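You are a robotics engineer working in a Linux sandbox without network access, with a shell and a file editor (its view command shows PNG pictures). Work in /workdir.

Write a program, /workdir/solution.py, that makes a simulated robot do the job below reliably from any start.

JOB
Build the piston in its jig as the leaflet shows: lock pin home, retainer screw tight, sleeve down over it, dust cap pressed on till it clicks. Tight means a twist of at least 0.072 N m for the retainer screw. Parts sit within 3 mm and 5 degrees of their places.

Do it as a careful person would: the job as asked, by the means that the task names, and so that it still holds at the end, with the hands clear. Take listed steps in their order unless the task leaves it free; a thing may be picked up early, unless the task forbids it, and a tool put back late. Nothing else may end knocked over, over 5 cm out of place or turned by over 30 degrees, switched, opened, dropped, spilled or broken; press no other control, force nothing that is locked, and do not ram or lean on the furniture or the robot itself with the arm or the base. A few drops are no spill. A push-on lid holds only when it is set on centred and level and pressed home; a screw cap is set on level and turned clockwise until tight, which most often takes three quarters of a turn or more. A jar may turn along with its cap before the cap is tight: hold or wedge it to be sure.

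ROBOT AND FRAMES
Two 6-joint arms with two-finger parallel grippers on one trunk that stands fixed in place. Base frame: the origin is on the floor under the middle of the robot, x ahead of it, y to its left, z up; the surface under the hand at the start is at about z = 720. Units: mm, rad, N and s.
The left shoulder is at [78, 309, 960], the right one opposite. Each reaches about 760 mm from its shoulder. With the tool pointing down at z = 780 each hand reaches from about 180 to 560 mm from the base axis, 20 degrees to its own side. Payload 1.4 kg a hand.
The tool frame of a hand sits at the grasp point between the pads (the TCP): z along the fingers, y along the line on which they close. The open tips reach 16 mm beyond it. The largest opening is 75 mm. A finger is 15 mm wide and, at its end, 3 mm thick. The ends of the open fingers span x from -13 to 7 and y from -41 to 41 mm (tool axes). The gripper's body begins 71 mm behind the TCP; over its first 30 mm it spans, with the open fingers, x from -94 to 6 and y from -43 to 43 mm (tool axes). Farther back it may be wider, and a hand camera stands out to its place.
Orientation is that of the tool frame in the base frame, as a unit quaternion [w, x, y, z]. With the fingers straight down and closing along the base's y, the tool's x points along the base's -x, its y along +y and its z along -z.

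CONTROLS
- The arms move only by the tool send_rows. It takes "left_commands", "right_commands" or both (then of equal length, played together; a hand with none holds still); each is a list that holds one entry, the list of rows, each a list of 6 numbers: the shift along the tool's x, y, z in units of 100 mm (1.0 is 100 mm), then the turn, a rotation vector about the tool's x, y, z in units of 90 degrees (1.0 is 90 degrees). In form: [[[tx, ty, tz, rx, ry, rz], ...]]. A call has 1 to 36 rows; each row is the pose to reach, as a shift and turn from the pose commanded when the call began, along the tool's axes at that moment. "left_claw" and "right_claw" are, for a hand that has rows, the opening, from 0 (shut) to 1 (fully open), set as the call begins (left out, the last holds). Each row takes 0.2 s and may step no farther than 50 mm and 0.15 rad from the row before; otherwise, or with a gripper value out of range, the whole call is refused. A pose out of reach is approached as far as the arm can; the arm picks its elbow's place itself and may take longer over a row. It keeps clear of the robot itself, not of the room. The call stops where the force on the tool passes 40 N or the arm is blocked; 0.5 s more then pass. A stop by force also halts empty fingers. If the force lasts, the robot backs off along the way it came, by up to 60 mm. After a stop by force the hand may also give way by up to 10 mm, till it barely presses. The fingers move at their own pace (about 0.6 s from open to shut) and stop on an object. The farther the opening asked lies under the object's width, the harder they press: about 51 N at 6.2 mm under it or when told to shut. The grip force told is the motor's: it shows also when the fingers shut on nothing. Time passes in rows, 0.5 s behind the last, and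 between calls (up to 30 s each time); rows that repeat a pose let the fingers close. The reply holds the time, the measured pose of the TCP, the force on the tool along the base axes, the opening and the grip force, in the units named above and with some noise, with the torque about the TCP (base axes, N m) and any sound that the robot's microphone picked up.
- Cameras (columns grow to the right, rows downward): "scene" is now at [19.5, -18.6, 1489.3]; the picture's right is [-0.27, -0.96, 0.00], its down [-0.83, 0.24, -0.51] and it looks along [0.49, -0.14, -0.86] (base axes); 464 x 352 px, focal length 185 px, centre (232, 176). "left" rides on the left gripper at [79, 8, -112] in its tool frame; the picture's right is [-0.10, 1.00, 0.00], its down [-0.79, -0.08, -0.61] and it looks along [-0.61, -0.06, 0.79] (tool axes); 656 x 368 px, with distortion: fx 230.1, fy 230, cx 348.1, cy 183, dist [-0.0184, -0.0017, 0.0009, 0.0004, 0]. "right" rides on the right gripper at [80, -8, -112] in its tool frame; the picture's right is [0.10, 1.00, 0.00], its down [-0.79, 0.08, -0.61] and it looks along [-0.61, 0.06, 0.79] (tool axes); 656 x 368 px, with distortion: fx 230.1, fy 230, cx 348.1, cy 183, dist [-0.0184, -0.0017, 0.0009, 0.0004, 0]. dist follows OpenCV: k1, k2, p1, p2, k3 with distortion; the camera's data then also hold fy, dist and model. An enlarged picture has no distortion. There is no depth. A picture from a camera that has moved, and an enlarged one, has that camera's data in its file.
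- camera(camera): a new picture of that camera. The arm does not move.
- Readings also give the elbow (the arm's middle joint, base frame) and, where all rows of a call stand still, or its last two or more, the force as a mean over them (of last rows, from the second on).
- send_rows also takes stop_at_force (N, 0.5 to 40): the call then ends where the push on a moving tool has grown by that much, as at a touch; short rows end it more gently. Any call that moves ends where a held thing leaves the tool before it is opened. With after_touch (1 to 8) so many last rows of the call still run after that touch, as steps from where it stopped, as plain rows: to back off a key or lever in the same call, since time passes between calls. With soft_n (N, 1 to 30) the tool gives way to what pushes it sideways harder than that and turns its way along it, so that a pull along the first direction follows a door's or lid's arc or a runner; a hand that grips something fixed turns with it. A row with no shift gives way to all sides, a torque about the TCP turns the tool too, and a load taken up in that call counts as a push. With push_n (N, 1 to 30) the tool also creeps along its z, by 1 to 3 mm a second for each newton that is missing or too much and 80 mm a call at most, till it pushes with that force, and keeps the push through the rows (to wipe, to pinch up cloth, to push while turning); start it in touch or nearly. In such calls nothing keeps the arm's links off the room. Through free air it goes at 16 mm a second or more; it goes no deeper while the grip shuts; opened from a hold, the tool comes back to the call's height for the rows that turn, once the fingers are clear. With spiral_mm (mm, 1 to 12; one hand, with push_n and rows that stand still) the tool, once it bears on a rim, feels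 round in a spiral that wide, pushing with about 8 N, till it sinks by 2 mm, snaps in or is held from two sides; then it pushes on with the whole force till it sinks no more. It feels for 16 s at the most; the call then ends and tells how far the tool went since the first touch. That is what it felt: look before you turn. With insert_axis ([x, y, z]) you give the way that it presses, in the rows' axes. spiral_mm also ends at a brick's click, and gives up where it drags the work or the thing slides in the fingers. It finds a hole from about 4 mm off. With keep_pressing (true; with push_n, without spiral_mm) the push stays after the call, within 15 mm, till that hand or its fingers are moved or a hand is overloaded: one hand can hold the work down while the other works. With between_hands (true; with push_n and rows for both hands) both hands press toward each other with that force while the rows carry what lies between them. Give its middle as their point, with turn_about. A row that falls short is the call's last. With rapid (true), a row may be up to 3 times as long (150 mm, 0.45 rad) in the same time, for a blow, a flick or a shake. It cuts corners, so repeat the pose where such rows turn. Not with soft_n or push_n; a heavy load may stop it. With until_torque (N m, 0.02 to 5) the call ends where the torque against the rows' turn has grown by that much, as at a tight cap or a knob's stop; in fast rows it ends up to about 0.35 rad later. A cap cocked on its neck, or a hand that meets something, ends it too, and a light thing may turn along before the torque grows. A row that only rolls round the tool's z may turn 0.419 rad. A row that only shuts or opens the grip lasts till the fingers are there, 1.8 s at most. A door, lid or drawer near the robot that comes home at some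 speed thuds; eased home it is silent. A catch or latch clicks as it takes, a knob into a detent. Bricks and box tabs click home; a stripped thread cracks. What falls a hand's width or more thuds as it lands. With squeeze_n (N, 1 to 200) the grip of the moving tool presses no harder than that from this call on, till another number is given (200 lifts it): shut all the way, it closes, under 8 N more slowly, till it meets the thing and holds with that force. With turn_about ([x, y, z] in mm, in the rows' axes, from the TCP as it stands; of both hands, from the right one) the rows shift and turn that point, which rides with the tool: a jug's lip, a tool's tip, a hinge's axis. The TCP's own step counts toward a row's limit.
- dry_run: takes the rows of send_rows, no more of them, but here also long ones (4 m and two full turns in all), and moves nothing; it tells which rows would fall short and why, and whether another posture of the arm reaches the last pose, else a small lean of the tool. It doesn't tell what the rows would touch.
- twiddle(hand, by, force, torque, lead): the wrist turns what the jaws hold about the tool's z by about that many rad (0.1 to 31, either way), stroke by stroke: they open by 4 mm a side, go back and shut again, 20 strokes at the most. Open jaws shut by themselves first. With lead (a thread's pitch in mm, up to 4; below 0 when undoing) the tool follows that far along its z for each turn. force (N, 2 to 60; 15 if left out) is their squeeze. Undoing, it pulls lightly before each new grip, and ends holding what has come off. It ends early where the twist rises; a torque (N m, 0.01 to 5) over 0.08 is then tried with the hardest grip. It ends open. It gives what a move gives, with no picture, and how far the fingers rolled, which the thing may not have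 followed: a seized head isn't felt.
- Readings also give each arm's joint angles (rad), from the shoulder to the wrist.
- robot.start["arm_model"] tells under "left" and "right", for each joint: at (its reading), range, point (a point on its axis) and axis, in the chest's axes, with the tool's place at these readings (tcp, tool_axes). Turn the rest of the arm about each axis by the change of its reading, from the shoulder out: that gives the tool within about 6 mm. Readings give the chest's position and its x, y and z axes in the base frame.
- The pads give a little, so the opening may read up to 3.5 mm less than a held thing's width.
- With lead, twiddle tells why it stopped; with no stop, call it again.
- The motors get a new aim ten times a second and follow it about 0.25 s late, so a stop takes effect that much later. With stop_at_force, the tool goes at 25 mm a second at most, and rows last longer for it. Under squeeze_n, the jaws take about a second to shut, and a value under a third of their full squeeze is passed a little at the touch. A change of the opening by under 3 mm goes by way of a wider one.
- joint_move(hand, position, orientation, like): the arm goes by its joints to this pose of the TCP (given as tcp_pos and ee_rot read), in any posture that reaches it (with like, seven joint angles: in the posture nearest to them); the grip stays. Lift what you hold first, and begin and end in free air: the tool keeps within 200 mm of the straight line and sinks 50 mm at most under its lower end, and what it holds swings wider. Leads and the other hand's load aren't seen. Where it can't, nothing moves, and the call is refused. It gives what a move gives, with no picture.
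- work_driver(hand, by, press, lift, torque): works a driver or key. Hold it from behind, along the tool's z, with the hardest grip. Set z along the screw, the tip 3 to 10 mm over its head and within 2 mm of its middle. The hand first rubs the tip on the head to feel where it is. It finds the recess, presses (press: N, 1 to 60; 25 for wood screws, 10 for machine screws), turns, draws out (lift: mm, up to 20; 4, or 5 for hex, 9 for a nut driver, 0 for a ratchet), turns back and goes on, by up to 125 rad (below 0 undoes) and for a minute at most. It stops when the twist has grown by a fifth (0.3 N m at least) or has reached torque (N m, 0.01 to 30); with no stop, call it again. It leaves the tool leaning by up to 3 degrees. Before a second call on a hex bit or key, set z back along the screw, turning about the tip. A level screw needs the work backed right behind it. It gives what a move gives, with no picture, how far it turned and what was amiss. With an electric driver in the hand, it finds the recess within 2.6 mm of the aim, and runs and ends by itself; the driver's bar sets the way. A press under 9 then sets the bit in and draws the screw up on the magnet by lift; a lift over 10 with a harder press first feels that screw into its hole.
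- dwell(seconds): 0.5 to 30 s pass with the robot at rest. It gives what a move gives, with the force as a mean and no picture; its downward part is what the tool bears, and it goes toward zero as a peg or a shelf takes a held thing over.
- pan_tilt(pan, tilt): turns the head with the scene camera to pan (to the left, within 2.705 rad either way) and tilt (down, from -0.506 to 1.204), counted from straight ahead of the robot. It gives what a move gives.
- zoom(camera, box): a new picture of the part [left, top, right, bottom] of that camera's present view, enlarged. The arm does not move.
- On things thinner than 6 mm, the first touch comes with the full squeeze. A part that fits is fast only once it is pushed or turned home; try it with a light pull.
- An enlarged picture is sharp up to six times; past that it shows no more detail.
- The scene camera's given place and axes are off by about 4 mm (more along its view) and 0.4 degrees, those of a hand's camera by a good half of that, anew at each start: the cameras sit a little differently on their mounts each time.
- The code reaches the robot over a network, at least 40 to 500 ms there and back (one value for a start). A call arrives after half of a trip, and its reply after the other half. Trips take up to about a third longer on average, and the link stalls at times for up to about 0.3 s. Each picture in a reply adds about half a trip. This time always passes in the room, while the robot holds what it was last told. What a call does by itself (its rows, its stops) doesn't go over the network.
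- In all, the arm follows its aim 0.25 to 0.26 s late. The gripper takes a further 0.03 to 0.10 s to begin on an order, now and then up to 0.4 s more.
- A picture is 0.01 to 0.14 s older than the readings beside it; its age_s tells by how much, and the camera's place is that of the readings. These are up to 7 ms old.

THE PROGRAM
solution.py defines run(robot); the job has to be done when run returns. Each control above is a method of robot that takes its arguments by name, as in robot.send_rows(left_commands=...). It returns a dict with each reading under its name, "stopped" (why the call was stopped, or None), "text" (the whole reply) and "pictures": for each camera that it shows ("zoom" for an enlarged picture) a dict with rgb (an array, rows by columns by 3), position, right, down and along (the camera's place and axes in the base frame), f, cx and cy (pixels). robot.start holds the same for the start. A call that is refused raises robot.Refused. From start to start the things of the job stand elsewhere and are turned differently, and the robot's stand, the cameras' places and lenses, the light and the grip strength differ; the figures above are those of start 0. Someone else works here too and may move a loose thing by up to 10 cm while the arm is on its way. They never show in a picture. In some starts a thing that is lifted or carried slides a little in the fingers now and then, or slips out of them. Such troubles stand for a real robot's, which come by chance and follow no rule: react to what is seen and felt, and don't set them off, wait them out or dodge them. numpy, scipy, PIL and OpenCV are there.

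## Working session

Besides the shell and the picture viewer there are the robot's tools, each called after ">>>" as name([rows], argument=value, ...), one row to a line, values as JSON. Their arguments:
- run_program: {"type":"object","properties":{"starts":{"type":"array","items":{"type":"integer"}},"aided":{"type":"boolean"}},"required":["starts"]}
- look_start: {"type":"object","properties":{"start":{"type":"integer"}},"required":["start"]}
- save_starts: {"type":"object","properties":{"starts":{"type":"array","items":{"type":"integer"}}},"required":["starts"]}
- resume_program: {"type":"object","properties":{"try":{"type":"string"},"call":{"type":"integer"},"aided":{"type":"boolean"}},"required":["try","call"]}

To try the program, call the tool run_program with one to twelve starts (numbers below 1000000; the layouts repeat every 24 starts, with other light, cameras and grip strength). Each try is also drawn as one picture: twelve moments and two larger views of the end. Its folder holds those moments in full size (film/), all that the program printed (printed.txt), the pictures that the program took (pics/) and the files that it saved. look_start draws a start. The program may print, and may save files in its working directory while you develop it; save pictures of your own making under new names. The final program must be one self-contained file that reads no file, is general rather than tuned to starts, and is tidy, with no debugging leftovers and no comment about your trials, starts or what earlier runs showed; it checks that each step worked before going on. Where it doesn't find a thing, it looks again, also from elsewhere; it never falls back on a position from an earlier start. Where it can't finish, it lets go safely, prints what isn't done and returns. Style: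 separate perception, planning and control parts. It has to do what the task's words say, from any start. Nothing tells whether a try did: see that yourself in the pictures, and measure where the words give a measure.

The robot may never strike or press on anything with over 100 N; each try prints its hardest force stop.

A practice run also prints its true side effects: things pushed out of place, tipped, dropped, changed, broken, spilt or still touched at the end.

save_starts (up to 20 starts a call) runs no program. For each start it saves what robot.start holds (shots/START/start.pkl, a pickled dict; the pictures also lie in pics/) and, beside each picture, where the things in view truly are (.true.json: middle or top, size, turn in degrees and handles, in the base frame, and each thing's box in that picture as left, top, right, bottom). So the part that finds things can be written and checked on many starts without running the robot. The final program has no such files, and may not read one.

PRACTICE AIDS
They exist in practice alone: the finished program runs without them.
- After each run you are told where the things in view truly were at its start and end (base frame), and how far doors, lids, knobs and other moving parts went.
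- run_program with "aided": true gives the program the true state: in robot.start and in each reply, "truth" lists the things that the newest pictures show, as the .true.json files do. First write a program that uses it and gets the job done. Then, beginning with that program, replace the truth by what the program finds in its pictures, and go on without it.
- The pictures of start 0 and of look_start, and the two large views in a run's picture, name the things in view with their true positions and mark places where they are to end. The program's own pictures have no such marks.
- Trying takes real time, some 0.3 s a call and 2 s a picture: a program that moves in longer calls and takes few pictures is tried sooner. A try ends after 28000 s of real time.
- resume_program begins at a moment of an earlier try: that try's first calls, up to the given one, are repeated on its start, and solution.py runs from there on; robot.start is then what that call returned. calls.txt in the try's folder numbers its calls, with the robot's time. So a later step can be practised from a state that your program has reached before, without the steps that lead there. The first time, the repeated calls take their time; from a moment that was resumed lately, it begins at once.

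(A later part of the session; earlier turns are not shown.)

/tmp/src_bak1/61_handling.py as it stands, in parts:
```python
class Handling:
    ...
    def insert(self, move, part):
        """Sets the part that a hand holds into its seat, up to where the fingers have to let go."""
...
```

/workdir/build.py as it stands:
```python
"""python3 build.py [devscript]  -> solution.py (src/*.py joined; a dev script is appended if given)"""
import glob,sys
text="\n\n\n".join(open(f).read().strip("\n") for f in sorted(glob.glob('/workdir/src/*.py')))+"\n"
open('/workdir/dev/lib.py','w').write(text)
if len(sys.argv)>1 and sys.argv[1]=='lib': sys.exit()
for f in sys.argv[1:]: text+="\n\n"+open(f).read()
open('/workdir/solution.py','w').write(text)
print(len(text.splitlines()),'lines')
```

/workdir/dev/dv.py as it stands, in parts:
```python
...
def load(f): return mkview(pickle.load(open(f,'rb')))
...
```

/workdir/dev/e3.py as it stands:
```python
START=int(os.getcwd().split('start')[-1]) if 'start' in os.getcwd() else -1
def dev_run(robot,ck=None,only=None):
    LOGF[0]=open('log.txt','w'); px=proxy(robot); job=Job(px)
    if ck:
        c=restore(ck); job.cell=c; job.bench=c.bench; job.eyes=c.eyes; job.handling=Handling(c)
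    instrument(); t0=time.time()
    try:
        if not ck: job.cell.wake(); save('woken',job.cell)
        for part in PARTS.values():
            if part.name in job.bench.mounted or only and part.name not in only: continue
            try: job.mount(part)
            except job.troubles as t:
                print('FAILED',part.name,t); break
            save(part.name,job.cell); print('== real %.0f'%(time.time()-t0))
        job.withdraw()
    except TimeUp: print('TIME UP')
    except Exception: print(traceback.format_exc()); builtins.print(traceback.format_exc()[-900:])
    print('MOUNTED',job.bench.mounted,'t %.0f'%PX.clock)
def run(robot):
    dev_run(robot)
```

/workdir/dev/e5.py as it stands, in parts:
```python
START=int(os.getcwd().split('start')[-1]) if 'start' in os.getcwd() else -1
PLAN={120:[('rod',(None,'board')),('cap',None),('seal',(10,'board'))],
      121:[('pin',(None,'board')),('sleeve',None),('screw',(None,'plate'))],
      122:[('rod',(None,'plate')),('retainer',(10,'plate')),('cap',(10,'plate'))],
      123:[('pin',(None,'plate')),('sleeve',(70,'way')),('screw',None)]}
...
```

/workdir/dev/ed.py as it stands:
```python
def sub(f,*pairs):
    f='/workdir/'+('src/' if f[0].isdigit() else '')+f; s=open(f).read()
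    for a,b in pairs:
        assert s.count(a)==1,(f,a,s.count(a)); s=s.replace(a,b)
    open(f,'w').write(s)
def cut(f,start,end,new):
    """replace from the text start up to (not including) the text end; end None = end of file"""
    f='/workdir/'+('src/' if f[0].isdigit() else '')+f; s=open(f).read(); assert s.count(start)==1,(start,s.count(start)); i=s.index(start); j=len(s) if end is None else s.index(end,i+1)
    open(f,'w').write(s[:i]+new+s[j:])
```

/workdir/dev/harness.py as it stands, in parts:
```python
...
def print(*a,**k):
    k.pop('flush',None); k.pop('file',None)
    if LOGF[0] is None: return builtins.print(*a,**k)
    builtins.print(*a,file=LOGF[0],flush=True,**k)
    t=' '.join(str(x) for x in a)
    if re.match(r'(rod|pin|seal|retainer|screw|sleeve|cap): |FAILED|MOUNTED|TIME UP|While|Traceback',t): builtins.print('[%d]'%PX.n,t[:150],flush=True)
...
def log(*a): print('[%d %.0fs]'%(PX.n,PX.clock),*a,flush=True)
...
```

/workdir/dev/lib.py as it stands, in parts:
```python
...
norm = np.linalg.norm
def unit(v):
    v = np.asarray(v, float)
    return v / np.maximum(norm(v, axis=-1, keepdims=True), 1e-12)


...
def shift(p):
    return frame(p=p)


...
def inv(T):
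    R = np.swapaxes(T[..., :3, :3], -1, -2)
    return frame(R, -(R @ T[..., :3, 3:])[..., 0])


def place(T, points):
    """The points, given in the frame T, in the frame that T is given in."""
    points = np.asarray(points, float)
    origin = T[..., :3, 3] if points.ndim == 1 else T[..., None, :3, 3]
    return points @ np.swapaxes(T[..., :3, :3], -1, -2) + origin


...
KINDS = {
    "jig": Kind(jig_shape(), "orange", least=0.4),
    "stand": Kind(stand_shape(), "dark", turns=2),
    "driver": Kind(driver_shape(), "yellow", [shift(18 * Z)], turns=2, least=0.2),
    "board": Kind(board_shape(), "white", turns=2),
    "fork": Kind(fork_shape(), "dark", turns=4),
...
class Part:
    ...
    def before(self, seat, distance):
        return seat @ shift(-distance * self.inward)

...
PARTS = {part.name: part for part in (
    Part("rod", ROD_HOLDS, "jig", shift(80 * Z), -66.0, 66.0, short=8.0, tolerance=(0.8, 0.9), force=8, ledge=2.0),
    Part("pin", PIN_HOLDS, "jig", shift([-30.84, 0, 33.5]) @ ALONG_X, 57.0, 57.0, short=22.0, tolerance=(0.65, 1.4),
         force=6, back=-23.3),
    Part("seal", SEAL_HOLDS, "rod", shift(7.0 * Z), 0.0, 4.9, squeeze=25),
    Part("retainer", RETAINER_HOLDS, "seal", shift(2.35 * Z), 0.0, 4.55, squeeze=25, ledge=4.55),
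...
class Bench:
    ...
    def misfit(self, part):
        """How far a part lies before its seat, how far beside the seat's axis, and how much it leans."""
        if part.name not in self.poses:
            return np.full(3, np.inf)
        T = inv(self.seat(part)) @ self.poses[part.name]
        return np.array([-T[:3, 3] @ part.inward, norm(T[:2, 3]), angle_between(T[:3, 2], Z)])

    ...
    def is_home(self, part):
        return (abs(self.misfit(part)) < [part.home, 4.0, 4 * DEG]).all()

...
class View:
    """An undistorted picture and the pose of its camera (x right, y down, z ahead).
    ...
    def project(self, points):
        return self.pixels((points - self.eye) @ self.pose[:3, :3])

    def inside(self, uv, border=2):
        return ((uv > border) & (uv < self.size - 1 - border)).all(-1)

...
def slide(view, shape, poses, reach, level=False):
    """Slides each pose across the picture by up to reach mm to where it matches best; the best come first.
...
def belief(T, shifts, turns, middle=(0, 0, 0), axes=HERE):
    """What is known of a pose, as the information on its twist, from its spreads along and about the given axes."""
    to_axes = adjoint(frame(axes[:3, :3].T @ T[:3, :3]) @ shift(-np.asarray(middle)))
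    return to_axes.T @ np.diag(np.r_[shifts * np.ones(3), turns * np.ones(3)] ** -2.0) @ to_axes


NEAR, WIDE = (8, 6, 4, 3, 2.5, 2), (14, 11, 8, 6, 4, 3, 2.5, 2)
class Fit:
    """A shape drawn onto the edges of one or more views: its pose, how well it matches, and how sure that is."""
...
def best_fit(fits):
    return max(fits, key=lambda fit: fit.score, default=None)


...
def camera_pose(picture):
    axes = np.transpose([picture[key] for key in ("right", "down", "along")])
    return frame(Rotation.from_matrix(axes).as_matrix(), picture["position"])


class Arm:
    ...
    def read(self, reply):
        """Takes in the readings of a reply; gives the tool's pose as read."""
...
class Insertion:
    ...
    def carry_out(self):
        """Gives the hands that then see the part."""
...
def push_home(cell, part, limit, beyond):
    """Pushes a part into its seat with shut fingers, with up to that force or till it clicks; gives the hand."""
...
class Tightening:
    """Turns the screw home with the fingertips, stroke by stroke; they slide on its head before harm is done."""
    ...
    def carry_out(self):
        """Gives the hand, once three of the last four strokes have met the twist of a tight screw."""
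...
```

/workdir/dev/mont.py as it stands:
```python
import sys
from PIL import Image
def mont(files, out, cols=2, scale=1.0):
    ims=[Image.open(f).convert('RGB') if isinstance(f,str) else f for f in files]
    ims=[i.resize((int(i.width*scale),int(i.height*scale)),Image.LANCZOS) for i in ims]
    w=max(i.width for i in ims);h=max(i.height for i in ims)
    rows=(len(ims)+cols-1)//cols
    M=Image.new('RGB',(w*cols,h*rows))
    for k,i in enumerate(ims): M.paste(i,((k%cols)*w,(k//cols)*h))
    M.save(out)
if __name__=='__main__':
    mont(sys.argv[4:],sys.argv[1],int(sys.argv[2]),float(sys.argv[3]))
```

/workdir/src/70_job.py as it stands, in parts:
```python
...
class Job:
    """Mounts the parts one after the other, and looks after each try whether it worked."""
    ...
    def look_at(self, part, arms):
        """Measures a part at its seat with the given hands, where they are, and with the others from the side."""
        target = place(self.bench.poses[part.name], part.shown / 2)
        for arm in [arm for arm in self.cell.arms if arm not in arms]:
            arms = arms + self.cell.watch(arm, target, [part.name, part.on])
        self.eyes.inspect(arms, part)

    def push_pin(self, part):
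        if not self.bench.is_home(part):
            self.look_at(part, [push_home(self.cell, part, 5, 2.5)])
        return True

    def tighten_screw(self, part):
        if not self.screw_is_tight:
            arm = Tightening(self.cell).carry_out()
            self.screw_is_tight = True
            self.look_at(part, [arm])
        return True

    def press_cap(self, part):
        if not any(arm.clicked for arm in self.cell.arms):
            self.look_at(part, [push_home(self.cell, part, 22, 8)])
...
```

```bash
cd /workdir; cat src/32_eyes.py; ls runs/040_start128/pics | sed -n '1,10p;300,310p'; head -c 600 runs/040_start128/pics/$(ls runs/040_start128/pics | grep json | sed -n 100p); sed -n '300,310p' runs/040_start128/calls.txt | cut -c1-200
```

```text
class Eyes:
    """Takes the pictures and turns them into views of the bench."""

    def __init__(self, robot, bench, arms):
        self.robot, self.bench, self.arms = robot, bench, arms
        self.gains = {camera: white_balance(picture["rgb"]) for camera, picture in robot.start["pictures"].items()}
        self.head, self.first_view, self.first_poses = None, None, {}
        self.refuted, self.last_seen = [], {}

    def screens(self):
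        """All that can stand in a camera's way."""
        hands = [(hand_shape(round(arm.width)), arm.tool) for arm in self.arms]
        loads = [(self.bench.shapes[arm.load], arm.tool @ arm.grip) for arm in self.arms if arm.load]
        return self.bench.things() + hands + loads

    def zoom(self, camera, box):
        picture = self.robot.zoom(camera=camera, box=[int(round(b)) for b in box])["pictures"]["zoom"]
        return {**picture, "rgb": np.uint8(np.minimum(picture["rgb"] * self.gains[camera] + 0.5, 255))}

    def face_bench(self, pan):
        self.robot.pan_tilt(pan=pan, tilt=1.0)
        picture = self.robot.camera(camera="scene")["pictures"]["scene"]
        self.head = View(picture["rgb"], picture["f"], (picture["cx"], picture["cy"]), camera_pose(picture))

    def overview(self, columns=3):
        """The bench as the head sees it, put together from enlarged pictures."""
        uv = self.head.project(np.array([[x, y, TABLE] for x in AREA[:, 0] for y in AREA[:, 1]]))
        top, bottom = self.head.project(np.array([[700, 0, TABLE + 170], [AREA[0, 0], 0, TABLE]]))[:, 1]
        width = int(np.ceil(0.88 * np.ptp(uv[:, 0]) / columns / 29)) * 29
        height = width * 22 // 29
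        rows = int(np.ceil((bottom - top) / height - 0.25))
        left, top = int(uv[:, 0].mean() - columns * width / 2), int(min(top, (top + bottom - rows * height) / 2 + 4))
        tiles = [[self.zoom("scene", [u, v, u + width, v + height]) for u in left + width * np.arange(columns)]
                 for v in top + height * np.arange(rows)]
        first = tiles[0][0]
        rgb = np.vstack([np.hstack([tile["rgb"] for tile in row]) for row in tiles])
        return View(rgb, first["f"], (first["cx"], first["cy"]), self.head.pose)

    def survey(self):
        """Looks for all things with the head's camera."""
        view, bench = self.overview(), self.bench
        leaflet = find_leaflet(view)
        bench.poses.clear()
        if leaflet:
            bench.add("leaflet", *leaflet)
        for name in KINDS:
            self.pick_out(view, name)
        bench.turn_board()
        self.first_view, self.first_poses = view, dict(bench.poses)

    def survey_again(self):
        """Looks whether the loose things are still in their places, and finds those that are not; gives the view."""
        view, bench = self.overview(), self.bench
        for name in [name for name in ("board", *PARTS) if name in bench.poses and name not in bench.mounted]:
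            kind, T, view.screens = KINDS[name], bench.poses[name], self.screens()
            view.dull[:] = 0
            fit = settle_on(view, kind, T[None], 6, height=3)
            if fit and fit.seen > 0.7 and fit.score < kind.least + 0.08:
                del bench.poses[name]
                self.pick_out(view, name)
                bench.poses.setdefault(name, T)
        bench.turn_board()
        return view

    def mark_known(self, view, name):
        """Marks what is known to be something else than the thing; a part may lie on the board."""
        view.screens = self.screens()
        beneath = self.bench.shapes["board"] if name in PARTS else None
        view.dull = grown(view.silhouette([thing for thing in view.screens if thing[0] is not beneath]), 2)

    def mark_unchanged(self, view, name):
        """Marks what an overview has in common with the first one, or what has moved but is known."""
        shapes, poses, view.screens = self.bench.shapes, self.bench.poses, self.screens()
        changed = differences(view, self.first_view) | view.silhouette([(shapes[name], self.first_poses[name])])
        parts = view.silhouette([(shapes[other], poses[other]) for other in PARTS if other in poses])
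        view.dull = 1 - grown(changed, 2) | grown(parts, 2)

    def pick_out(self, view, name):
        """Looks in a view for a thing that lies as it is laid out."""
        kind = KINDS[name]
        self.mark_known(view, name)
        for spots, least in ((self.bench.pedestals(name), 0.38), (coloured_spots(view, kind, kind.colour), kind.least),
                             (coloured_spots(view, kind, "metal"), kind.least + 0.1)):
            fits = find(view, kind, kind.rests, spots, 0.58 if kind.radius > 20 else 1)
            if fits and fits[0].score > least:
                self.bench.poses[name] = fits[0].pose
                break

    def likely_poses(self, view, name):
        """Where in a view a lost part may lie, the likeliest first; where a closer look has shown none comes last."""
        kind, ranked = KINDS[name], []
        spots = coloured_spots(view, kind, kind.colour) + coloured_spots(view, kind, "metal")
        for fit in find(view, kind, kind.fallen, spots):
            middle = place(fit.pose, kind.middle)
            refuted = any(other == name and norm(middle - point) < 15 for other, point in self.refuted)
            score = fit.score * (1 - 0.7 * view.dull[view.silhouette([(kind.shape, fit.pose)]) > 0].mean())
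            if score > 0.5 * kind.least:
                ranked.append((score + 0.1 * (norm(middle - self.last_seen.get(name, 0)) < 130) - 0.25 * refuted, fit.pose))
        return [T for _, T in sorted(ranked, key=lambda item: -item[0])]

    def forget(self, name, refuted=False):
        """Notes that a thing has to be looked for; refuted says that it is not where it was believed to be."""
        if name in self.bench.poses:
            if refuted:
                self.refuted.append((name, self.bench.middle(name)))
            else:
                self.last_seen[name] = self.bench.middle(name)
            del self.bench.poses[name]

    def look(self, arm, centre, radius):
        """An enlarged view of a ball from a hand's camera."""
        pose, lens = arm.camera, arm.lens
        local = place(inv(pose), centre)
        if local[2] < 0.3 * norm(local):
            raise Trouble(f"the {arm.side} camera does not face what it should see")
        middle = np.array([lens["cx"], lens["cy"]]) + lens["f"] * local[:2] / local[2]
        half = lens["size"] * np.clip(lens["f"] * radius * norm(local) / local[2] ** 2 / lens["size"][1], 1 / 12, 0.5)
        middle = np.clip(middle, half, lens["size"] - half)
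        picture = self.zoom(arm.side, np.r_[middle - half, middle + half])
        arm.read_camera(picture)
        view = View(picture["rgb"], picture["f"], (picture["cx"], picture["cy"]), arm.camera)
        view.screens = self.screens()
        return view

    def fit_mount(self, arm):
        """Finds where the camera sits on the hand from its picture of the open fingers."""
        fingers, mount = hand_shape(round(arm.width)), arm.model.mount
        view = self.look(arm, place(arm.tool, [0, 0, 4]), 36)
        view.pose, view.screens = mount, []
        fits = [Fit([view], fingers, T, belief(T, 2, 0.004, mount[:3, 3])) for T in slide(view, fingers, HERE[None], 7)]
        if fits and fits[0].edges > 0.3:
            arm.model.mount = inv(fits[0].pose) @ mount

    def sight_jig(self, arm, reach):
        """Teaches the arm's model with one picture of the jig, which may show up to reach mm off its place."""
        shape, jig = self.bench.shapes["jig"], self.bench.poses["jig"]
        view = self.look(arm, place(jig, 35 * Z), 72 + reach)
        turned = shift(jig[:3, 3]) @ spin(view.pose[:3, 2], np.array([0, -1, 1]) * reach * 0.1 * DEG) @ frame(jig[:3, :3])
        fit = best_fit(Fit([view], shape, T, belief(T, 15, 0.1), WIDE) for T in slide(view, shape, turned, reach)[:2])
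        if fit and fit.edges >= 0.42:
            arm.model.learn(arm.posture, jig @ inv(fit.pose) @ view.pose, jig, fit.information)

    def register(self, arm, view):
        """Sets a view, and the arm that took it, true on the jig."""
        shape, jig = self.bench.shapes["jig"], self.bench.poses["jig"]
        turn = adjoint(frame(jig[:3, :3].T))
        prior = np.linalg.inv(turn @ arm.model.doubt(arm.posture, jig[:3, 3], 3) @ turn.T)
        fits = [Fit([view], shape, jig, prior)]
        if fits[0].edges < 0.55:
            fits += [Fit([view], shape, T, prior, anchor=jig) for T in slide(view, shape, jig[None], 14)]
        fit = max(fits, key=lambda f: f.edges)
        if fit.edges < 0.35:
            raise Trouble(f"the {arm.side} camera does not make out the jig")
        view.pose = jig @ inv(fit.pose) @ view.pose
        arm.model.set_true(arm.posture, view.pose @ inv(arm.model.mount))
        view.screens = self.screens()

    def examine(self, arm, name, fallen=False):
        """Finds a loose thing anew in a hand's picture, near where it is believed to lie; a fallen one may lie any way."""
        kind, T, middle = KINDS[name], self.bench.poses[name], self.bench.middle(name)
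        reach, height = 25 if fallen else 12, min(4, kind.radius / 8)
        arm.model.trim = np.zeros(6)
        view = self.look(arm, middle, kind.radius + reach)
        turns = np.arange(-21, 22, 3) * DEG if len(kind.headings(T)) > 1 else np.zeros(1)
        fits = [] if fallen else [settle_on(view, kind, swung(T, middle, turns), reach, height)]
        if fallen or len(turns) > 1 and not (fits[0] and fits[0].score > 0.55):
            fits += [settle_on(view, kind, kind.lying(rest, middle, kind.headings(rest)), reach, height)
                     for rest in (kind.fallen if fallen else kind.rests)]
        fits = [fit for fit in fits if fit and fit.score > 0.28]
        if fallen:
            best = self.likeliest_fall(view, name, fits, tumbled(view, kind, middle, reach))
        else:
            best = max(fits, key=lambda fit: fit.score + 0.04 * (fit is fits[0]), default=None)
        if best:
            self.take_in(arm, name, best)
        return best

    def likeliest_fall(self, view, name, laid, tilted):
        """Of the fits to a fallen thing, the one that explains the most of the picture and is borne by something."""
        kind, best, most = KINDS[name], None, 0
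        longest = max([kind.radius] + [fit.extent for fit in laid + tilted])
        for fit in laid + tilted:
            share = accounts_for(view, kind, fit.pose, self.bench.middle(name))
            height, apart = self.bench.gaps(name, fit.pose)
            afloat = height if height < 5 else min(height, apart)
            merit = 0.6 * fit.score + 0.4 * fit.extent / longest + 0.5 * share - 0.035 * np.clip(abs(afloat) - 4, 0, 8)
            if fit in tilted:
                merit -= 0.05 if apart < 6 else 0.2
                fit.anchor = shift(-afloat * Z) @ fit.pose
            if merit > most and fit.score > (0.28 if apart > -8 else 0.45) and fit.extent / kind.radius + 3 * share > 3.5:
                best, most = fit, merit
        return best

    def refine(self, arm, name):
        """A last look at a loose thing from close by; it counts only if it nearly bears out what is believed."""
        kind, T, middle = KINDS[name], self.bench.poses[name], self.bench.middle(name)
        view = self.look(arm, middle, kind.radius + 5)
        prior = belief(T, 1.5, 0.015, kind.middle)
        starts = [T, *slide(view, kind.shape, T[None], 4, True)]
        fit = best_fit(Fit([view], kind.shape, start, prior, WIDE, T) for start in starts)
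        if fit.score < 0.15 and fit.seen > 0.6:
            raise Trouble(f"the {name} is no longer there")
        if fit.score > 0.28 and fit.seen > 0.4 and norm(place(fit.pose, kind.middle) - middle) < 5:
            self.take_in(arm, name, fit)

    def take_in(self, arm, name, fit):
        """Notes where a hand has seen a thing. Its height is known, so a small error in that is the arm's."""
        middle = KINDS[name].middle
        sunk = shift(np.clip(place(fit.anchor, middle) - place(fit.pose, middle), -4, 4) * Z)
        arm.model.set_true(arm.posture, sunk @ arm.tool)
        self.bench.poses[name] = sunk @ fit.pose

    def fit_load(self, arm, views, shifts, turns):
        """Fits what a hand holds. It may have slid, turned or rolled between the pads, and a screw may lean toward one."""
        kind, T = KINDS[arm.load], arm.tool @ arm.grip
        shape, pinch = kind.shape, place(inv(arm.grip), 9 * Z)
        views = [view.around(place(T, kind.middle), 1.5 * kind.radius + 12) or view for view in views]
        views = [view for view in views if view.outline(shape, T)[4].sum() >= 12] or views[:1]

        def best(some, starts, bonus):
            """The fit from the first start is kept unless another is better by the bonus; one view tells little of depth."""
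            depth = np.array([np.inf, np.inf, 0.5 if len(some) == 1 else np.inf])
            fits = [Fit(some, shape, start, belief(start, shifts, turns, pinch, arm.tool)
                        + belief(start, depth, np.inf, pinch, some[0].pose), WIDE) for start in starts]
            changes = np.array([(angle_between(fit.pose[:3, 2], T[:3, 2]), norm(place(fit.pose - T, pinch))) for fit in fits])
            return fits[np.argmax(merits(fits) - changes @ [0.25, 0.008] + bonus * (np.arange(len(fits)) == 0))]

        def turned(view, pose, axis):
            """The likeliest poses in a view of those turned about an axis of the tool between the pads."""
            pivot = arm.tool @ shift(9 * Z)
            return slide(view, shape, pivot @ spin(axis, np.arange(-36, 37, 3) * DEG) @ inv(pivot) @ pose, 6)

        fit = best(views, [T], 0)
        if len(views) == 1 or fit.worst < 0.45 or shape.thread and fit.ribs < 0.1:
            start = T
            for axis in [X, Y] if shape.thread else [Y]:
                fit = best(views[:1], [start, *turned(views[0], start, axis)[:4]], 0.03 * len(views))
                start = fit.pose
            if len(views) > 1:
                depths = np.outer([0, -2, 2, -4, 4, -6, 6], unit(start[:3, 3] - views[0].eye))
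                fit = best(views, [T, *shift(depths) @ start, *turned(views[1], T, Y)[:2]], 0.05)
        if kind.turns and self.bench.gaps(arm.load, T)[1] > -8:
            rolled = fit.pose @ spin(Z, np.array([0, -5, 5, -10, 10, -15, 15, -20, 20, -26, 26]) * DEG)
            fit = best(views, [*rolled[:7], *(start for view in views for start in slide(view, shape, rolled, 4)[:3])], 0.015)
            rolls, leans = grid(np.array([0, -3, 3]) * DEG, np.array([0, -1.3, 1.3]) * DEG)
            fit = best(views, fit.pose @ spin(Z, rolls) @ spin(Y, leans), 0.01)
        return fit

    def check_grip(self, arm):
        """Measures how a part sits in the hand, unless another thing stands before it."""
        kind, T = KINDS[arm.load], arm.tool @ arm.grip
        view = self.look(arm, place(T, kind.middle), kind.radius + 6)
        view.screens, screens = self.bench.things(), view.screens
        if view.screened(place(T, kind.shape.skin)).mean() < 0.2:
            view.screens = screens
            fit = self.fit_load(arm, [view], np.array([2.5, 0.7, 2.5]), np.array([0.04, 0.08, 0.04]))
            if fit.edges > 0.3:
                arm.grip = inv(arm.tool) @ fit.pose

    def set_true(self, arm, toward=None):
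        """Sets an arm true on a picture of the jig, which reaches out toward a point; gives whether that worked."""
        jig = place(self.bench.poses["jig"], 35 * Z)
        toward = jig if toward is None else toward
        try:
            self.register(arm, self.look(arm, (jig + toward) / 2, 60 + norm(jig - toward) / 2))
        except Trouble:
            return False
        return True

    def views_of(self, arms, point, radius):
        """Views of a ball near the jig from the hands that can be set true on the jig."""
        views = [self.look(arm, point, radius) for arm in arms if self.set_true(arm, point)]
        if not views:
            raise Trouble("no camera makes out the jig")
        for view in views:
            view.screens = self.screens()
        return views

    def follow_stack(self, name, views):
        """Refines the place of the stack, which has some play in the jig, on one of its parts."""
        if name != "jig":
            shape, T = self.bench.shapes[name], self.bench.poses[name]
            starts = [T] + [start for view in views for start in slide(view, shape, T[None], 5, True)]
            fits = [Fit(views, shape, start, belief(T, np.array([1.5, 1.5, 0.3]), 0.005)) for start in starts]
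            fit = max(fits, key=lambda f: f.edges + 0.03 * (f is fits[0]))
            if fit.edges > 0.4 and fit.seen > 0.15:
                self.bench.shift_stack((fit.pose - T)[:3, 3] * [1, 1, 0])
                for view in views:
                    view.screens = self.screens()

    def inspect(self, arms, part):
        """Measures a part that is believed to be at or near its seat; forgets its place if it is not there."""
        kind = KINDS[part.name]
        views = self.views_of(arms, place(self.bench.poses[part.name], part.shown), min(kind.radius, 35) + 10)
        self.follow_stack(part.on, views)
        self.fit_at_seat(part, views)

    def fit_at_seat(self, part, views):
        """Tells apart whether a part is home, stands before its seat or, if it is small, has toppled there."""
        kind, T, seat = KINDS[part.name], self.bench.poses[part.name], self.bench.seat(part)
        home = seat @ spin(Z, bearing((inv(seat) @ T)[:3, 0]))
        starts = np.array([T, home, part.before(home, part.short)])
        starts = [*starts, *(start for view in views for start in slide(view, kind.shape, starts, 8)[:2])]
        for upset in kind.upsets if kind.radius < 10 else []:
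            toppled = shift((seat[2, 3] - TABLE) * Z) @ kind.lying(upset, seat[:3, 3], kind.headings(upset))
            starts += [start for view in views for start in slide(view, kind.shape, toppled, 18, True)[:3]]
        fits = [Fit(views, kind.shape, start, belief(start, 1.5, 0.04), WIDE) for start in starts]
        leans = np.array([angle_between(fit.pose[:3, 2], seat[:3, 2]) for fit in fits])
        fit = fits[np.argmax(merits(fits) - 0.5 * np.minimum(leans, 0.1))]
        if fit.score > 0.22:
            self.bench.poses[part.name] = fit.pose
        else:
            del self.bench.poses[part.name]

    def gauge_stack(self, arms):
        """Gives where the screw's seat is now."""
        self.follow_stack("retainer", self.views_of(arms, self.bench.seat(PARTS["screw"])[:3, 3], 30))
        return shift(self.bench.seat(PARTS["screw"])[:3, 3])

    def measure(self, arm, observers, part):
        """Measures where a held part is, and the thing that it goes onto, from two sides."""
        T, kind = arm.tool @ arm.grip, KINDS[part.name]
        size = min(kind.radius, 45)
        views = self.views_of([arm, *observers], place(T, part.tip + unit(kind.middle - part.tip) * 0.5 * size), size + 16)
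        self.follow_stack(part.on, views)
        fit = self.fit_load(arm, views, 1.5, 0.04)
        if fit.edges < 0.3:
            raise Trouble(f"the {part.name} is not to be seen in the hand")
        arm.grip = inv(arm.tool) @ fit.pose
000_left.json
000_left.png
000_right.json
000_right.png
000_scene.json
000_scene.png
002_zoom.json
002_zoom.png
004_zoom.json
004_zoom.png
353_zoom.png
354_zoom.json
354_zoom.png
355_zoom.json
355_zoom.png
356_zoom.json
356_zoom.png
360_zoom.json
360_zoom.png
361_zoom.json
361_zoom.png
{"position": [297.4, -159.0, 829.8], "right": [-0.0586, 0.996, -0.0686], "down": [0.4977, 0.0888, 0.8628], "along": [0.8653, 0.0164, -0.5009], "f": 447.7, "cx": 338.6, "cy": 143.1, "age_s": 0.041}300 622.0 s send_rows
301 624.0 s send_rows
302 626.0 s send_rows
303 629.5 s send_rows
304 630.8 s send_rows
305 631.0 s zoom
306 631.5 s zoom
307 631.9 s zoom
308 632.3 s zoom
309 634.4 s send_rows
310 636.5 s send_rows
```

```bash
cd /workdir; cat src/50_arm.py; cat dev/vw.py
```

```text
# ======================================================================================================
# Control
# ======================================================================================================

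OPEN = 75.0


def camera_pose(picture):
    axes = np.transpose([picture[key] for key in ("right", "down", "along")])
    return frame(Rotation.from_matrix(axes).as_matrix(), picture["position"])


class Arm:
    """An arm and its gripper. It keeps track of what was commanded, and allows for the joints' friction and droop.

    A moving joint trails its command by band and droop; one at rest stays put under a command that is poise ahead of it.
    """

    BAND = np.array([0.22, 1.3, 0.7, 0.75, 0.65, 0.7]) * DEG
    RUN_UP = np.array([0.55, 0.7, 0.7, 1.0, 1.0, 1.0]) * DEG
    JITTER = np.array([0.07, 0.13, 0.13, 0.17, 0.17, 0.08]) * DEG
    SHAKE = np.array([0, 0, 0, 1.6, 1.6, 2.0]) * DEG
    STIFFNESS = np.array([80, 80, 80, 5, 5, 5]) * 1e3

    def __init__(self, robot, side):
        start = robot.start
        self.robot, self.side = robot, side
        chest = frame(np.transpose(start["chest axes"]), start["chest position"])
        self.kinematics = Kinematics(start["arm_model"][side], chest)
        self.lens = {key: start["pictures"][side][key] for key in ("f", "cx", "cy")}
        self.lens["size"] = np.array(start["pictures"][side]["rgb"].shape[1::-1])
        self.band = self.BAND.copy()
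        self.droop, self.poise, self.play = np.zeros((3, 6))
        self.aim = None
        self.load, self.grip = None, None
        self.clicked = False
        self.reserved = []
        self.other = None
        self.given_mount = inv(self.read(start)) @ camera_pose(start["pictures"][side])
        self.model = ArmModel(self.kinematics, self.given_mount)

    def read(self, reply):
        """Takes in the readings of a reply; gives the tool's pose as read."""
        w, *xyz = reply[self.side + "_ee_rot"]
        T = frame(Rotation.from_quat([*xyz, w]).as_matrix(), reply[self.side + "_tcp_pos"])
        self.q = self.kinematics.nearest(self.kinematics.from_readings(reply[self.side + "_joint angles"]), T)
        self.width = reply[self.side + "_gripper_width"]
        self.force = np.array(reply[self.side + "_force"])
        self.moment = np.array(reply[self.side + "_moment"])
        self.clicked |= any(sound in str(reply.get("heard")) for sound in ("snap", "click"))
        return T

    def read_camera(self, picture):
        """The camera's place in a picture shows whether the arm has crept since the last readings."""
        self.q = self.kinematics.nearest(self.q, camera_pose(picture) @ inv(self.given_mount))

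    @property
    def is_empty(self):
        return self.width < 2

    @property
    def posture(self):
        """The joints' angles behind the play of their gears."""
        return self.q - self.play

    @property
    def tool(self):
        return self.model.tool(self.posture)

    @property
    def camera(self):
        return self.tool @ self.model.mount

    def reach_for(self, T):
        q = self.model.solve(T)
        if (self.kinematics.slack(q) < -0.02).any():
            raise Trouble(f"the {self.side} arm cannot reach there")
        return q

    def jump(self, q):
        """Goes to a posture by the robot's own joint move, which also makes the command known again."""
        T = self.kinematics.pose(q + self.poise)
        x, y, z, w = Rotation.from_matrix(T[:3, :3]).as_quat()
        before = self.q
        self.read(self.robot.joint_move(hand=self.side, position=T[:3, 3].tolist(), orientation=[w, x, y, z],
                                        like=self.kinematics.to_readings(q + self.poise)))
        self.aim = q + self.poise
        self.play = np.clip(self.play + self.q - before, -self.model.SLACK, self.model.SLACK)

    def send(self, aims, opening=None, **options):
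        """Commands the postures, one a row. Raises Trouble if the robot stops the call or the load is lost."""
        rows = [self.aim]
        for aim in aims:
            step = untwist(inv(self.kinematics.pose(rows[-1])) @ self.kinematics.pose(aim))
            rows += list(np.linspace(rows[-1], aim, int(max(norm(step[:3]) / 46, norm(step[3:]) / 0.135)) + 2)[1:])
        if opening is not None:
            options[self.side + "_claw"] = float(np.clip(opening / OPEN, 0, 1))
        for chunk in np.array_split(np.array(rows[1:]), (len(rows) + 34) // 36):
            steps = untwist(inv(self.kinematics.pose(self.aim)) @ self.kinematics.pose(chunk))
            commands = [(steps / np.repeat([100, np.pi / 2], 3)).tolist()]
            reply = self.robot.send_rows(**{self.side + "_commands": commands}, **options)
            q = self.q
            for self.aim in chunk:
                moved = np.clip(q, self.aim - self.droop - self.band, self.aim - self.droop + self.band)
                q, self.play = moved, np.clip(self.play + moved - q, -self.model.SLACK, self.model.SLACK)
            self.read(reply)
            cut_short = reply["stopped"] or "out of reach" in reply["text"] and "out of reach"
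            if cut_short:
                self.start_afresh(reply)
            if self.load and self.is_empty:
                raise Trouble(f"the {self.load} slipped out of the fingers")
            if cut_short:
                raise Stopped(f"the {self.side} arm was stopped: {cut_short}")

    def start_afresh(self, reply):
        """Makes the commands of both arms known again after a stop, and lets fingers that have lost their load shut."""
        self.other.read(reply)
        for arm, q in ((self, self.q), (self.other, self.other.q)):
            arm.aim = q
            with contextlib.suppress(self.robot.Refused):
                arm.jump(q)
        if self.load:
            self.read(self.robot.dwell(seconds=2))

    def aim_for(self, q, ways):
        """The command under which joints that come along these ways end at q; a way of 0 leaves a joint stuck."""
        offset = self.poise + abs(ways) * (self.droop - self.poise)
        return q + offset + ways * (self.band + self.model.SLACK) + (ways == 0) * self.play

    def strain(self, q, point, force):
        """By how much the joints give way when a point of the tool presses with that force."""
        return force @ self.kinematics.jacobian(q, point)[:3] / self.STIFFNESS

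    def note_lag(self, goal, ways):
        """Learns droop and friction from where joints that came along these ways through free air have stopped."""
        lag = (goal - self.posture) * (ways != 0)
        lag *= np.where(abs(lag) > 2.5 * self.JITTER, 0.8, 0.45)
        band = np.clip(self.band + 0.4 * ways * lag, 0.5 * self.BAND, 1.8 * self.BAND)
        self.droop, self.band = self.droop + lag - ways * (band - self.band), band
        strain = self.aim - self.q
        self.droop = np.clip(np.clip(self.droop, strain - 1.5 * self.band, strain + 1.5 * self.band), -2.5 * DEG, 2.5 * DEG)
        if abs(strain).max() > 5 * DEG:
            self.droop = np.zeros(6)
            raise Trouble(f"something holds the {self.side} arm up")

    def follow(self, postures, speed=200.0, free=True, press=np.zeros(3), **options):
        """Moves through the postures at about that speed (mm/s), easing in and out; gives the joints' last ways.

        free says that it touches nothing; press is a force that the fingertips keep up on the way.
        """
        path = np.vstack([self.posture, postures])
        legs = np.diff(path, axis=0)
        lengths = norm(legs * LEVERS, axis=1) + 1e-6
        along = np.r_[0, np.cumsum(lengths)]
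        t = np.linspace(0, 1, int(along[-1] / (0.2 * speed) * 1.25) + 4)[1:]
        stations = along[-1] * (t - 0.1 * np.sin(2 * np.pi * t))
        leg = np.minimum(np.searchsorted(along, stations) - 1, len(legs) - 1)
        rows = path[leg] + legs[leg] * ((stations - along[leg]) / lengths[leg])[:, None]
        ways = np.sign(legs) * (abs(legs) * len(legs) > 0.6 * self.JITTER + 0.1 * DEG)
        strain = np.array([self.strain(q, 14 * Z, press) for q in rows]) if press.any() else 0
        self.send(self.aim_for(rows, ways[leg]) + strain, **options)
        if free:
            self.note_lag(path[-1], (abs(legs[-1]) * len(legs) > self.RUN_UP) * ways[-1])
        return ways[-1]

    def line(self, T, speed=60.0, free=True, **options):
        """Moves the tool straight to a pose."""
        start = self.tool
        poses = between(start, T, int(norm(T[:3, 3] - start[:3, 3]) / 15) + 1)[1:]
        self.follow(self.reach_for(poses), speed, free, **options)

    def draw_back(self, T):
        """Moves the tool away from what it may touch, straight toward a pose, as far as the arm reaches."""
        poses = between(self.tool, T, 4)[:0:-1]
        self.line(poses[np.argmax(self.kinematics.slack(self.model.solve(poses)) > -0.02)], 40, False)

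    def nudge(self, steps, ways):
        """Sets single joints anew: each backs off and creeps along its way to its goal, while the others stick."""
        ways = ways * (steps != 0)
        goal, before = self.posture + steps, self.q
        back = ways * np.maximum(self.RUN_UP + 2 * self.model.SLACK, ways * steps)
        aims = [self.aim_for(goal - back, -ways)] * 2 + list(self.aim_for(np.linspace(goal - back, goal, 7), ways))
        self.send(aims)
        self.poise = np.clip(self.poise - (self.q - before) * (ways == 0), -self.BAND, self.BAND)
        self.note_lag(goal, ways)

    def lead_joint(self, point, way):
        """The joint that alone carries a point of the tool most nearly along a way, and its turn for each mm of it."""
        J = self.kinematics.jacobian(self.posture, point)[:3]
        lead = np.argmax(abs(way @ unit(J.T).T) * (norm(J, axis=0) > 120) + [0, 0.05, 0, 0, 0, 0])
        return lead, 1 / (way @ J[:, lead])

    def miss(self, T, point, way, gap, tolerance):
        """How far the tool is from standing a gap before the pose T on the lead joint's arc, and each joint's effect.

        Both count in units of the tolerance, which is a distance and an angle.
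        """
        lead, rate = self.lead_joint(point, way)
        now = self.model.tool(self.posture + np.eye(6)[lead] * rate * gap)
        J = self.kinematics.jacobian(self.posture, point)
        miss = np.r_[place(T, point) - place(now, point), rotation_vector(T[:3, :3] @ now[:3, :3].T)]
        weights = np.diag(1 / np.repeat(tolerance, 3))
        weights[:3, :3] -= np.outer(unit(J[:3, lead]), unit(J[:3, lead])) * (1 / tolerance[0] - 0.3)
        return weights @ miss, weights @ J

    def line_up(self, T, point, way, gap, tolerance, content=1.0, tries=10):
        """Sets the tool so that one joint alone can carry it into the pose T. Gives whether it had to move."""
        for attempt in range(tries):
            miss, J = self.miss(T, point, way, gap, tolerance)
            if max(norm(miss[:3]), norm(miss[3:])) < (1 + 0.06 * attempt if attempt else content):
                return attempt > 0
            if norm(miss[:3]) * tolerance[0] > 5 or norm(miss[3:]) * tolerance[1] > 2 * DEG:
                lead, rate = self.lead_joint(point, way)
                self.line(self.model.tool(self.reach_for(T) - np.eye(6)[lead] * rate * gap))
            else:
                along = way @ unit(self.kinematics.jacobian(self.posture, point)[:3].T).T
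                self.nudge(best_steps(J, miss, self.JITTER), np.where(abs(along) > 0.25, np.sign(along), 1))
        return True

    def advance(self, T, point, way, beyond=0.0, free=False):
        """Turns the lead joint alone, until a point of the tool is as far along the way as T has it, or beyond."""
        lead, rate = self.lead_joint(point, way)
        steps = np.eye(6)[lead] * rate * (self.behind(T, point, way) + beyond)
        goal = self.posture + steps
        self.send(self.aim_for(np.linspace(self.posture, goal, 7), np.sign(steps)))
        if free:
            self.note_lag(goal, np.sign(steps))

    def lean(self, T, point, force, shake=False, rows=5):
        """Goes for the pose T and, where a point of the tool is held up, presses there with that force and no other."""
        goal = self.reach_for(T)
        strain = self.strain(self.posture, point, force)
        ways = np.clip((goal - self.posture + strain) / (0.25 * DEG), -1, 1)
        aim = self.aim_for(goal, ways) + strain
        phases = np.arange(8)[:, None] * np.pi / 2 + [0, 0, 0, 0, 1.6, 0.8]
        self.send([*np.linspace(self.aim, aim, rows + 1)[1:], *(aim + self.SHAKE * np.sin(phases))[:8 * shake], aim])

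    def feed(self, T, point, way, limit, stride=9.0, enough=1.0, until_click=False):
        """Works a point of the tool along a way to the pose T. Where it sticks, it is pressed and urged onto the axis."""
        least, level, aside = self.behind(T, point, way), 0, np.zeros(3)
        forces = [0, 1.2, 2, 2, *np.geomspace(3, limit, 2 + round(limit / 5)), limit]
        for _ in range(45):
            if least < enough or level == len(forces) or until_click and self.clicked:
                break
            force = min(forces[level], limit)
            try:
                self.lean(shift(-way * max(least - (4 if level else stride), -1)) @ T, point, force * way + aside, level > 1)
            except Stopped:
                break
            off = place(T, point) - place(self.tool, point)
            gain = least - way @ off
            if gain > 1.5 or way @ off < enough:
                least, level, aside = way @ off, max(level - (gain > 7), 0), 0.3 * aside
            else:
                level += 1
                aside = aside + 0.3 * (off - way * (way @ off)) * (level > 1)
                aside *= min(1, 0.8 * max(force, 1) / max(norm(aside), 1e-6))

    def twist_felt(self, point, ways):
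        """The tool's twist (N m) about the upright through a point: the mean of its reading and of the joints' strain."""
        J = self.kinematics.jacobian(self.posture, point)[[0, 1, 2, 5]] / self.STIFFNESS / self.JITTER
        strain = (self.aim - self.q - self.droop - ways * self.band) / self.JITTER
        read = np.cross(self.tool[:3, :3] @ point, self.force)[2] - 1000 * self.moment[2]
        return (np.linalg.lstsq(J.T, strain, rcond=None)[0][3] + read) / 2000

    def behind(self, T, point, way):
        return way @ (place(T, point) - place(self.tool, point))

    def relax(self, **options):
        """Takes the strain out of the joints where they stand."""
        self.send(np.linspace(self.aim, self.q + self.poise, 4)[1:], **options)

    def set_jaws(self, opening, **options):
        self.send([self.q + self.poise] * 7, opening, **options)

    def open_wide(self):
        if self.width < OPEN - 1:
            self.set_jaws(OPEN)


def best_steps(J, miss, jitter):
    """The turns of at most four joints that are expected to leave the least of a miss."""
    best, least = None, np.inf
    for count in (1, 2, 3, 4):
        for chosen in map(list, itertools.combinations(range(6), count)):
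            steps = np.zeros(6)
            steps[chosen] = np.linalg.lstsq(J[:, chosen], miss, rcond=None)[0]
            left = np.sum((miss - J @ steps) ** 2) + np.sum((J * jitter)[:, chosen] ** 2)
            if left < least:
                best, least = steps, left
    return best
"""python3 vw.py rundir pattern... [-c cols] [-s scale] [-n no overlay]  -> /tmp/a.png"""
from dv import *
import sys,lib
Shape.tubes=[]; Shape.shells=[]; Shape.faint=None
def unpl(p,memo):
    k=p[0]
    if k=='shape': return KINDS[p[1]].shape
    if k=='dict': return {a:unpl(b,memo) for a,b in p[1].items()}
    if k in('list','tuple'): return (list if k=='list' else tuple)(unpl(v,memo) for v in p[1])
    if k=='ref': return memo[p[1]]
    if k=='proxy': return None
    if k=='view': return View(*p[1:])
    if k=='obj':
        o=memo[p[2]]=object.__new__(getattr(lib,p[1])); vars(o).update(unpl(p[3],memo)); return o
    return p[1]
def loadv(f):
    d=pickle.load(open(f,'rb')); v=View(d['rgb'],d['f'],d['c'],d['pose']); v.screens=unpl(d['screens'],{}); return v,unpl(d['things'],{})
def loadck(f): return unpl(pickle.load(open(f,'rb'))[1],{})
def files(run,pats): return [f for p in pats for f in sorted(glob.glob(f'/workdir/runs/{run}/v/{p}*'))]
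if __name__=='__main__':
    a=sys.argv[1:]; o={'-c':2,'-s':1.}
    for k in o:
        if k in a: i=a.index(k); o[k]=type(o[k])(a[i+1]); del a[i:i+2]
    no='-n' in a; crop='-k' in a; a=[x for x in a if x not in('-n','-k')]; ims=[]
    for f in files(a[0],a[1:]):
        v,th=loadv(f); print(f.split('/')[-1],end=' ')
        if crop:
            ims.append(draw(v,th,o['-s'],True) if not no else draw(v,th,o['-s'],True))
        else: ims.append(draw(v,[] if no else th,o['-s'],False))
    if crop: sheet(ims,cols=o['-c'],size=1300//o['-c'])
    else: mont(ims,'/tmp/a.png',o['-c'])
```

```bash
cd /workdir/dev; cat dv.py | head -40; cat > t80.py <<'E'
from vw import *
import json
run=sys.argv[1]; jig=shift([float(sys.argv[2]),float(sys.argv[3]),720]); step=int(sys.argv[4]); first=int(sys.argv[5])
shape=KINDS['jig'].shape; pin=KINDS['pin']; n=0
for f in sorted(glob.glob(f'/workdir/runs/{run}/pics/*_zoom.json')):
    k=int(f.split('/')[-1].split('_')[0]); d=json.load(open(f))
    if k<first or d['position'][2]>1400: continue
    pose=camera_pose(d); rgb=cv2.imread(f[:-4]+'png')[...,::-1].copy()
    v=View(rgb,d['f'],(d['cx'],d['cy']),pose); v.screens=[]
    c=place(jig,[-40,0,33]); dist=norm(c-pose[:3,3]); rad=184*dist/d['f']
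    way=unit(pose[:3,3]-c)
    if rad<60 or not v.inside(v.project(c[None]),60)[0] or way[0]>0.1 or way[0]<-0.85: continue
    n+=1
    if n%step: continue
    fit=best_fit(Fit([v],shape,T,belief(T,15,0.1),WIDE) for T in slide(v,shape,jig[None],35)[:2])
    if not fit or fit.edges<0.4: print(k,'no jig'); continue
    v.pose=jig@inv(fit.pose)@v.pose; v.screens=[(shape,jig)]
    seat=jig@PARTS['pin'].seat
    fits=[Fit([v],pin.shape,T,belief(T,np.array([3,.3,.3]),0.005),WIDE) for T in [seat@shift(-s*Z) for s in (0,1.5,3)]]
    p=best_fit(fits); print(k,'jig %.2f'%fit.edges,'way',np.round(way,2),'pin short %.2f'%(-(inv(seat)@p.pose)[2,3]),'edges %.2f'%p.edges,flush=True)
E
timeout 500 python3 t80.py 040_start128 520 -150 2 230
```

```text
"""dev helpers on top of lib.py"""
from lib import *
import pickle,glob,inspect,time
from PIL import Image
from mont import mont
np.set_printoptions(precision=2,suppress=True,linewidth=190)
def campose(p): return frame(Rotation.from_matrix(np.array([p["right"],p["down"],p["along"]]).T).as_matrix(),p["position"])
def mkview(p): return View(p['rgb'],p['f'],(p['cx'],p['cy']),campose(p))
def load(f): return mkview(pickle.load(open(f,'rb')))
JIG={0:(530,-150),7:(530,-150),8:(530,-150),9:(530,-150),1:(580,-200),2:(480,-150),5:(480,-150),3:(530,50),4:(530,-100),11:(530,-100),6:(480,-100),10:(480,0)}
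def jigpose(s): return shift([JIG[s][0]-10,JIG[s][1],720])
def survey(s):
    d=pickle.load(open(f'/workdir/runs/015_start{s}/survey.pkl','rb')); t=d['tiles']
    v=mkview(dict(t[0],rgb=np.vstack([np.hstack([x['rgb'] for x in t[i:i+3]]) for i in (0,3)])))
    return v,{x['name'].split()[-1]:x for x in d['truth']},d
def draw(v,things,scale=2,crop=True,pad=15):
    im=cv2.resize(v.rgb,None,fx=scale,fy=scale,interpolation=cv2.INTER_CUBIC); U=[]
    for k,(shape,T) in enumerate(things):
        _,uv,n,W,ok=v.outline(shape,T); uv=uv[ok]; U.append(uv)
        for p in (uv+.5)*scale-.5: cv2.circle(im,(int(round(p[0])),int(round(p[1]))),1 if scale>2.5 else 0,[(255,255,0),(0,255,255),(255,0,255)][k%3],-1)
    U=np.vstack(U) if U else []
    if crop and len(U):
        lo=np.maximum((U.min(0)-pad)*scale,0).astype(int); hi=((U.max(0)+pad)*scale).astype(int); im=im[lo[1]:hi[1],lo[0]:hi[0]]
    return Image.fromarray(im)
def sheet(ims,out='/tmp/a.png',cols=5,size=300):
    mont([i.resize((max(1,int(i.width*size/max(i.size))),max(1,int(i.height*size/max(i.size)))),Image.LANCZOS) for i in ims],out,cols)
def bundle(make,free,views,Ts,priors,reaches=(6,4,3,2.5,2,2),psig=2.,par=None):
    """shape parameters shared, one pose per view (priors: information matrices)"""
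    par=dict({k:p.default for k,p in inspect.signature(make).parameters.items()},**(par or {})); p0=dict(par); free=free or list(par); Ts=list(Ts); T0=list(Ts); F=len(free)
    for reach in reaches:
        sh=make(**par); H=np.eye(F)/psig**2; b=np.array([p0[f]-par[f] for f in free])/psig**2; others=[]; keep=[]
        for f in free:
            for e in (.01,-.01):
                o=make(**{**par,f:par[f]+e})
                if len(o.edges(np.ones(3)*99))==len(sh.edges(np.ones(3)*99)): break
            others.append((o,e))
        for k,(v,T) in enumerate(zip(views,Ts)):
            T=Ts[k]=Fit([v],sh,T,priors[k],(reach,),T0[k]).pose; m=Fit.match(v,sh,T,reach)
            if not m: continue
            _,P,px,n,w=m; M=inv(v.pose)@T; eye=inv(M)[:3,3]; E=sh.edges(eye)[:,:3]
236 jig 0.67 way [-0.27  0.81  0.52] pin short 0.30 edges 0.30
243 jig 0.61 way [-0.27  0.81  0.52] pin short 0.30 edges 0.31
248 jig 0.61 way [-0.27  0.81  0.52] pin short 0.36 edges 0.31
264 jig 0.56 way [-0.78 -0.03  0.62] pin short 3.70 edges 0.28
292 jig 0.48 way [-0.84  0.51  0.17] pin short 0.05 edges 0.53
318 jig 0.60 way [-0.18 -0.57  0.8 ] pin short 0.37 edges 0.45
331 jig 0.60 way [-0.18 -0.59  0.79] pin short 0.58 edges 0.42
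346 jig 0.59 way [-0.19 -0.62  0.76] pin short 0.67 edges 0.38
390 jig 0.63 way [-0.11 -0.45  0.88] pin short 0.58 edges 0.49
405 jig 0.62 way [-0.11 -0.48  0.87] pin short 0.69 edges 0.50
420 jig 0.62 way [-0.13 -0.48  0.87] pin short 0.58 edges 0.46
429 jig 0.60 way [-0.55  0.53  0.64] pin short 0.65 edges 0.49
455 jig 0.63 way [-0.46  0.53  0.71] pin short 0.27 edges 0.57
463 jig 0.63 way [-0.46  0.53  0.71] pin short 0.32 edges 0.56
468 jig 0.63 way [-0.46  0.53  0.71] pin short 0.31 edges 0.52
475 jig 0.62 way [-0.46  0.53  0.71] pin short 0.36 edges 0.53
482 jig 0.63 way [-0.46  0.53  0.71] pin short 0.29 edges 0.51
653 jig 0.53 way [-0.   -0.42  0.91] pin short 0.09 edges 0.60
664 jig 0.63 way [-0.11  0.78  0.61] pin short 1.67 edges 0.47
719 jig 0.57 way [-0.48  0.5   0.72] pin short 1.99 edges 0.30
729 jig 0.55 way [-0.47  0.51  0.72] pin short 1.54 edges 0.37
732 jig 0.59 way [-0.2  -0.54  0.82] pin short 1.88 edges 0.43
735 jig 0.56 way [-0.47  0.51  0.72] pin short 1.86 edges 0.32
746 jig 0.47 way [-0.47  0.51  0.72] pin short 2.57 edges 0.39
752 jig 0.51 way [-0.18 -0.53  0.83] pin short 2.04 edges 0.38
797 jig 0.47 way [-0.18 -0.39  0.9 ] pin short 0.37 edges 0.41
802 jig 0.47 way [-0.18 -0.38  0.91] pin short 0.37 edges 0.41
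808 jig 0.44 way [-0.18 -0.39  0.9 ] pin short 0.21 edges 0.41
815 jig 0.50 way [-0.16 -0.33  0.93] pin short 1.82 edges 0.43
822 jig 0.41 way [-0.16 -0.16  0.97] pin short 1.13 edges 0.42
834 no jig
```

```bash
cd /workdir; python3 - <<'E'
import sys; sys.path.insert(0,'dev')
from ed import *
sub('70_job.py',
('''            self.look_at(part, [push_home(self.cell, part, 5, 2.5)])
        return True

    def tighten_screw(self, part):
        if not self.screw_is_tight:
            arm = Tightening(self.cell).carry_out()
            self.screw_is_tight = True
            self.look_at(part, [arm])
        return True
''','''            self.look_at(part, [push_home(self.cell, part, 5, 2.5)])
        return self.bench.is_home(part)

    def tighten_screw(self, part):
        """The strokes rock the rod, which can work the pin out a little; so the pin is seen to once more."""
        if not self.screw_is_tight:
            arm = Tightening(self.cell).carry_out()
            self.screw_is_tight = True
            self.look_at(part, [arm])
        self.look_at(PARTS["pin"], [])
        return self.push_pin(PARTS["pin"])
'''))
sub('32_eyes.py',
('''            self.bench.poses[part.name] = fit.pose
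        else:
            del self.bench.poses[part.name]
''','''            self.bench.poses[part.name] = fit.pose
        elif part.name not in self.bench.mounted:
            del self.bench.poses[part.name]
'''))
E
python3 - <<'E'
s=open('/workdir/dev/e5.py').read()
e3=open('/workdir/dev/e3.py').read().split('def run(robot)')[0]
s=e3+s.replace("def run(robot):\n","""def run(robot):
    if START not in PLAN:
        f0=Job.push_pin; once=[1]
        def push_pin(job,part):
            log('PIN misfit',job.bench.misfit(part),'tight',job.screw_is_tight)
            if job.screw_is_tight and once and once.pop(): job.bench.poses['pin']=part.before(job.bench.poses['pin'],1.5)
            r=f0(job,part); log('PIN after',job.bench.misfit(part)); return r
        Job.push_pin=push_pin
        return dev_run(robot)
""").replace("PLAN={120:","PLAN={220:").replace("122:[","222:[")
open('/workdir/dev/e6.py','w').write(s)
E
python3 build.py dev/harness.py dev/e6.py
```

```text
3179 lines
```

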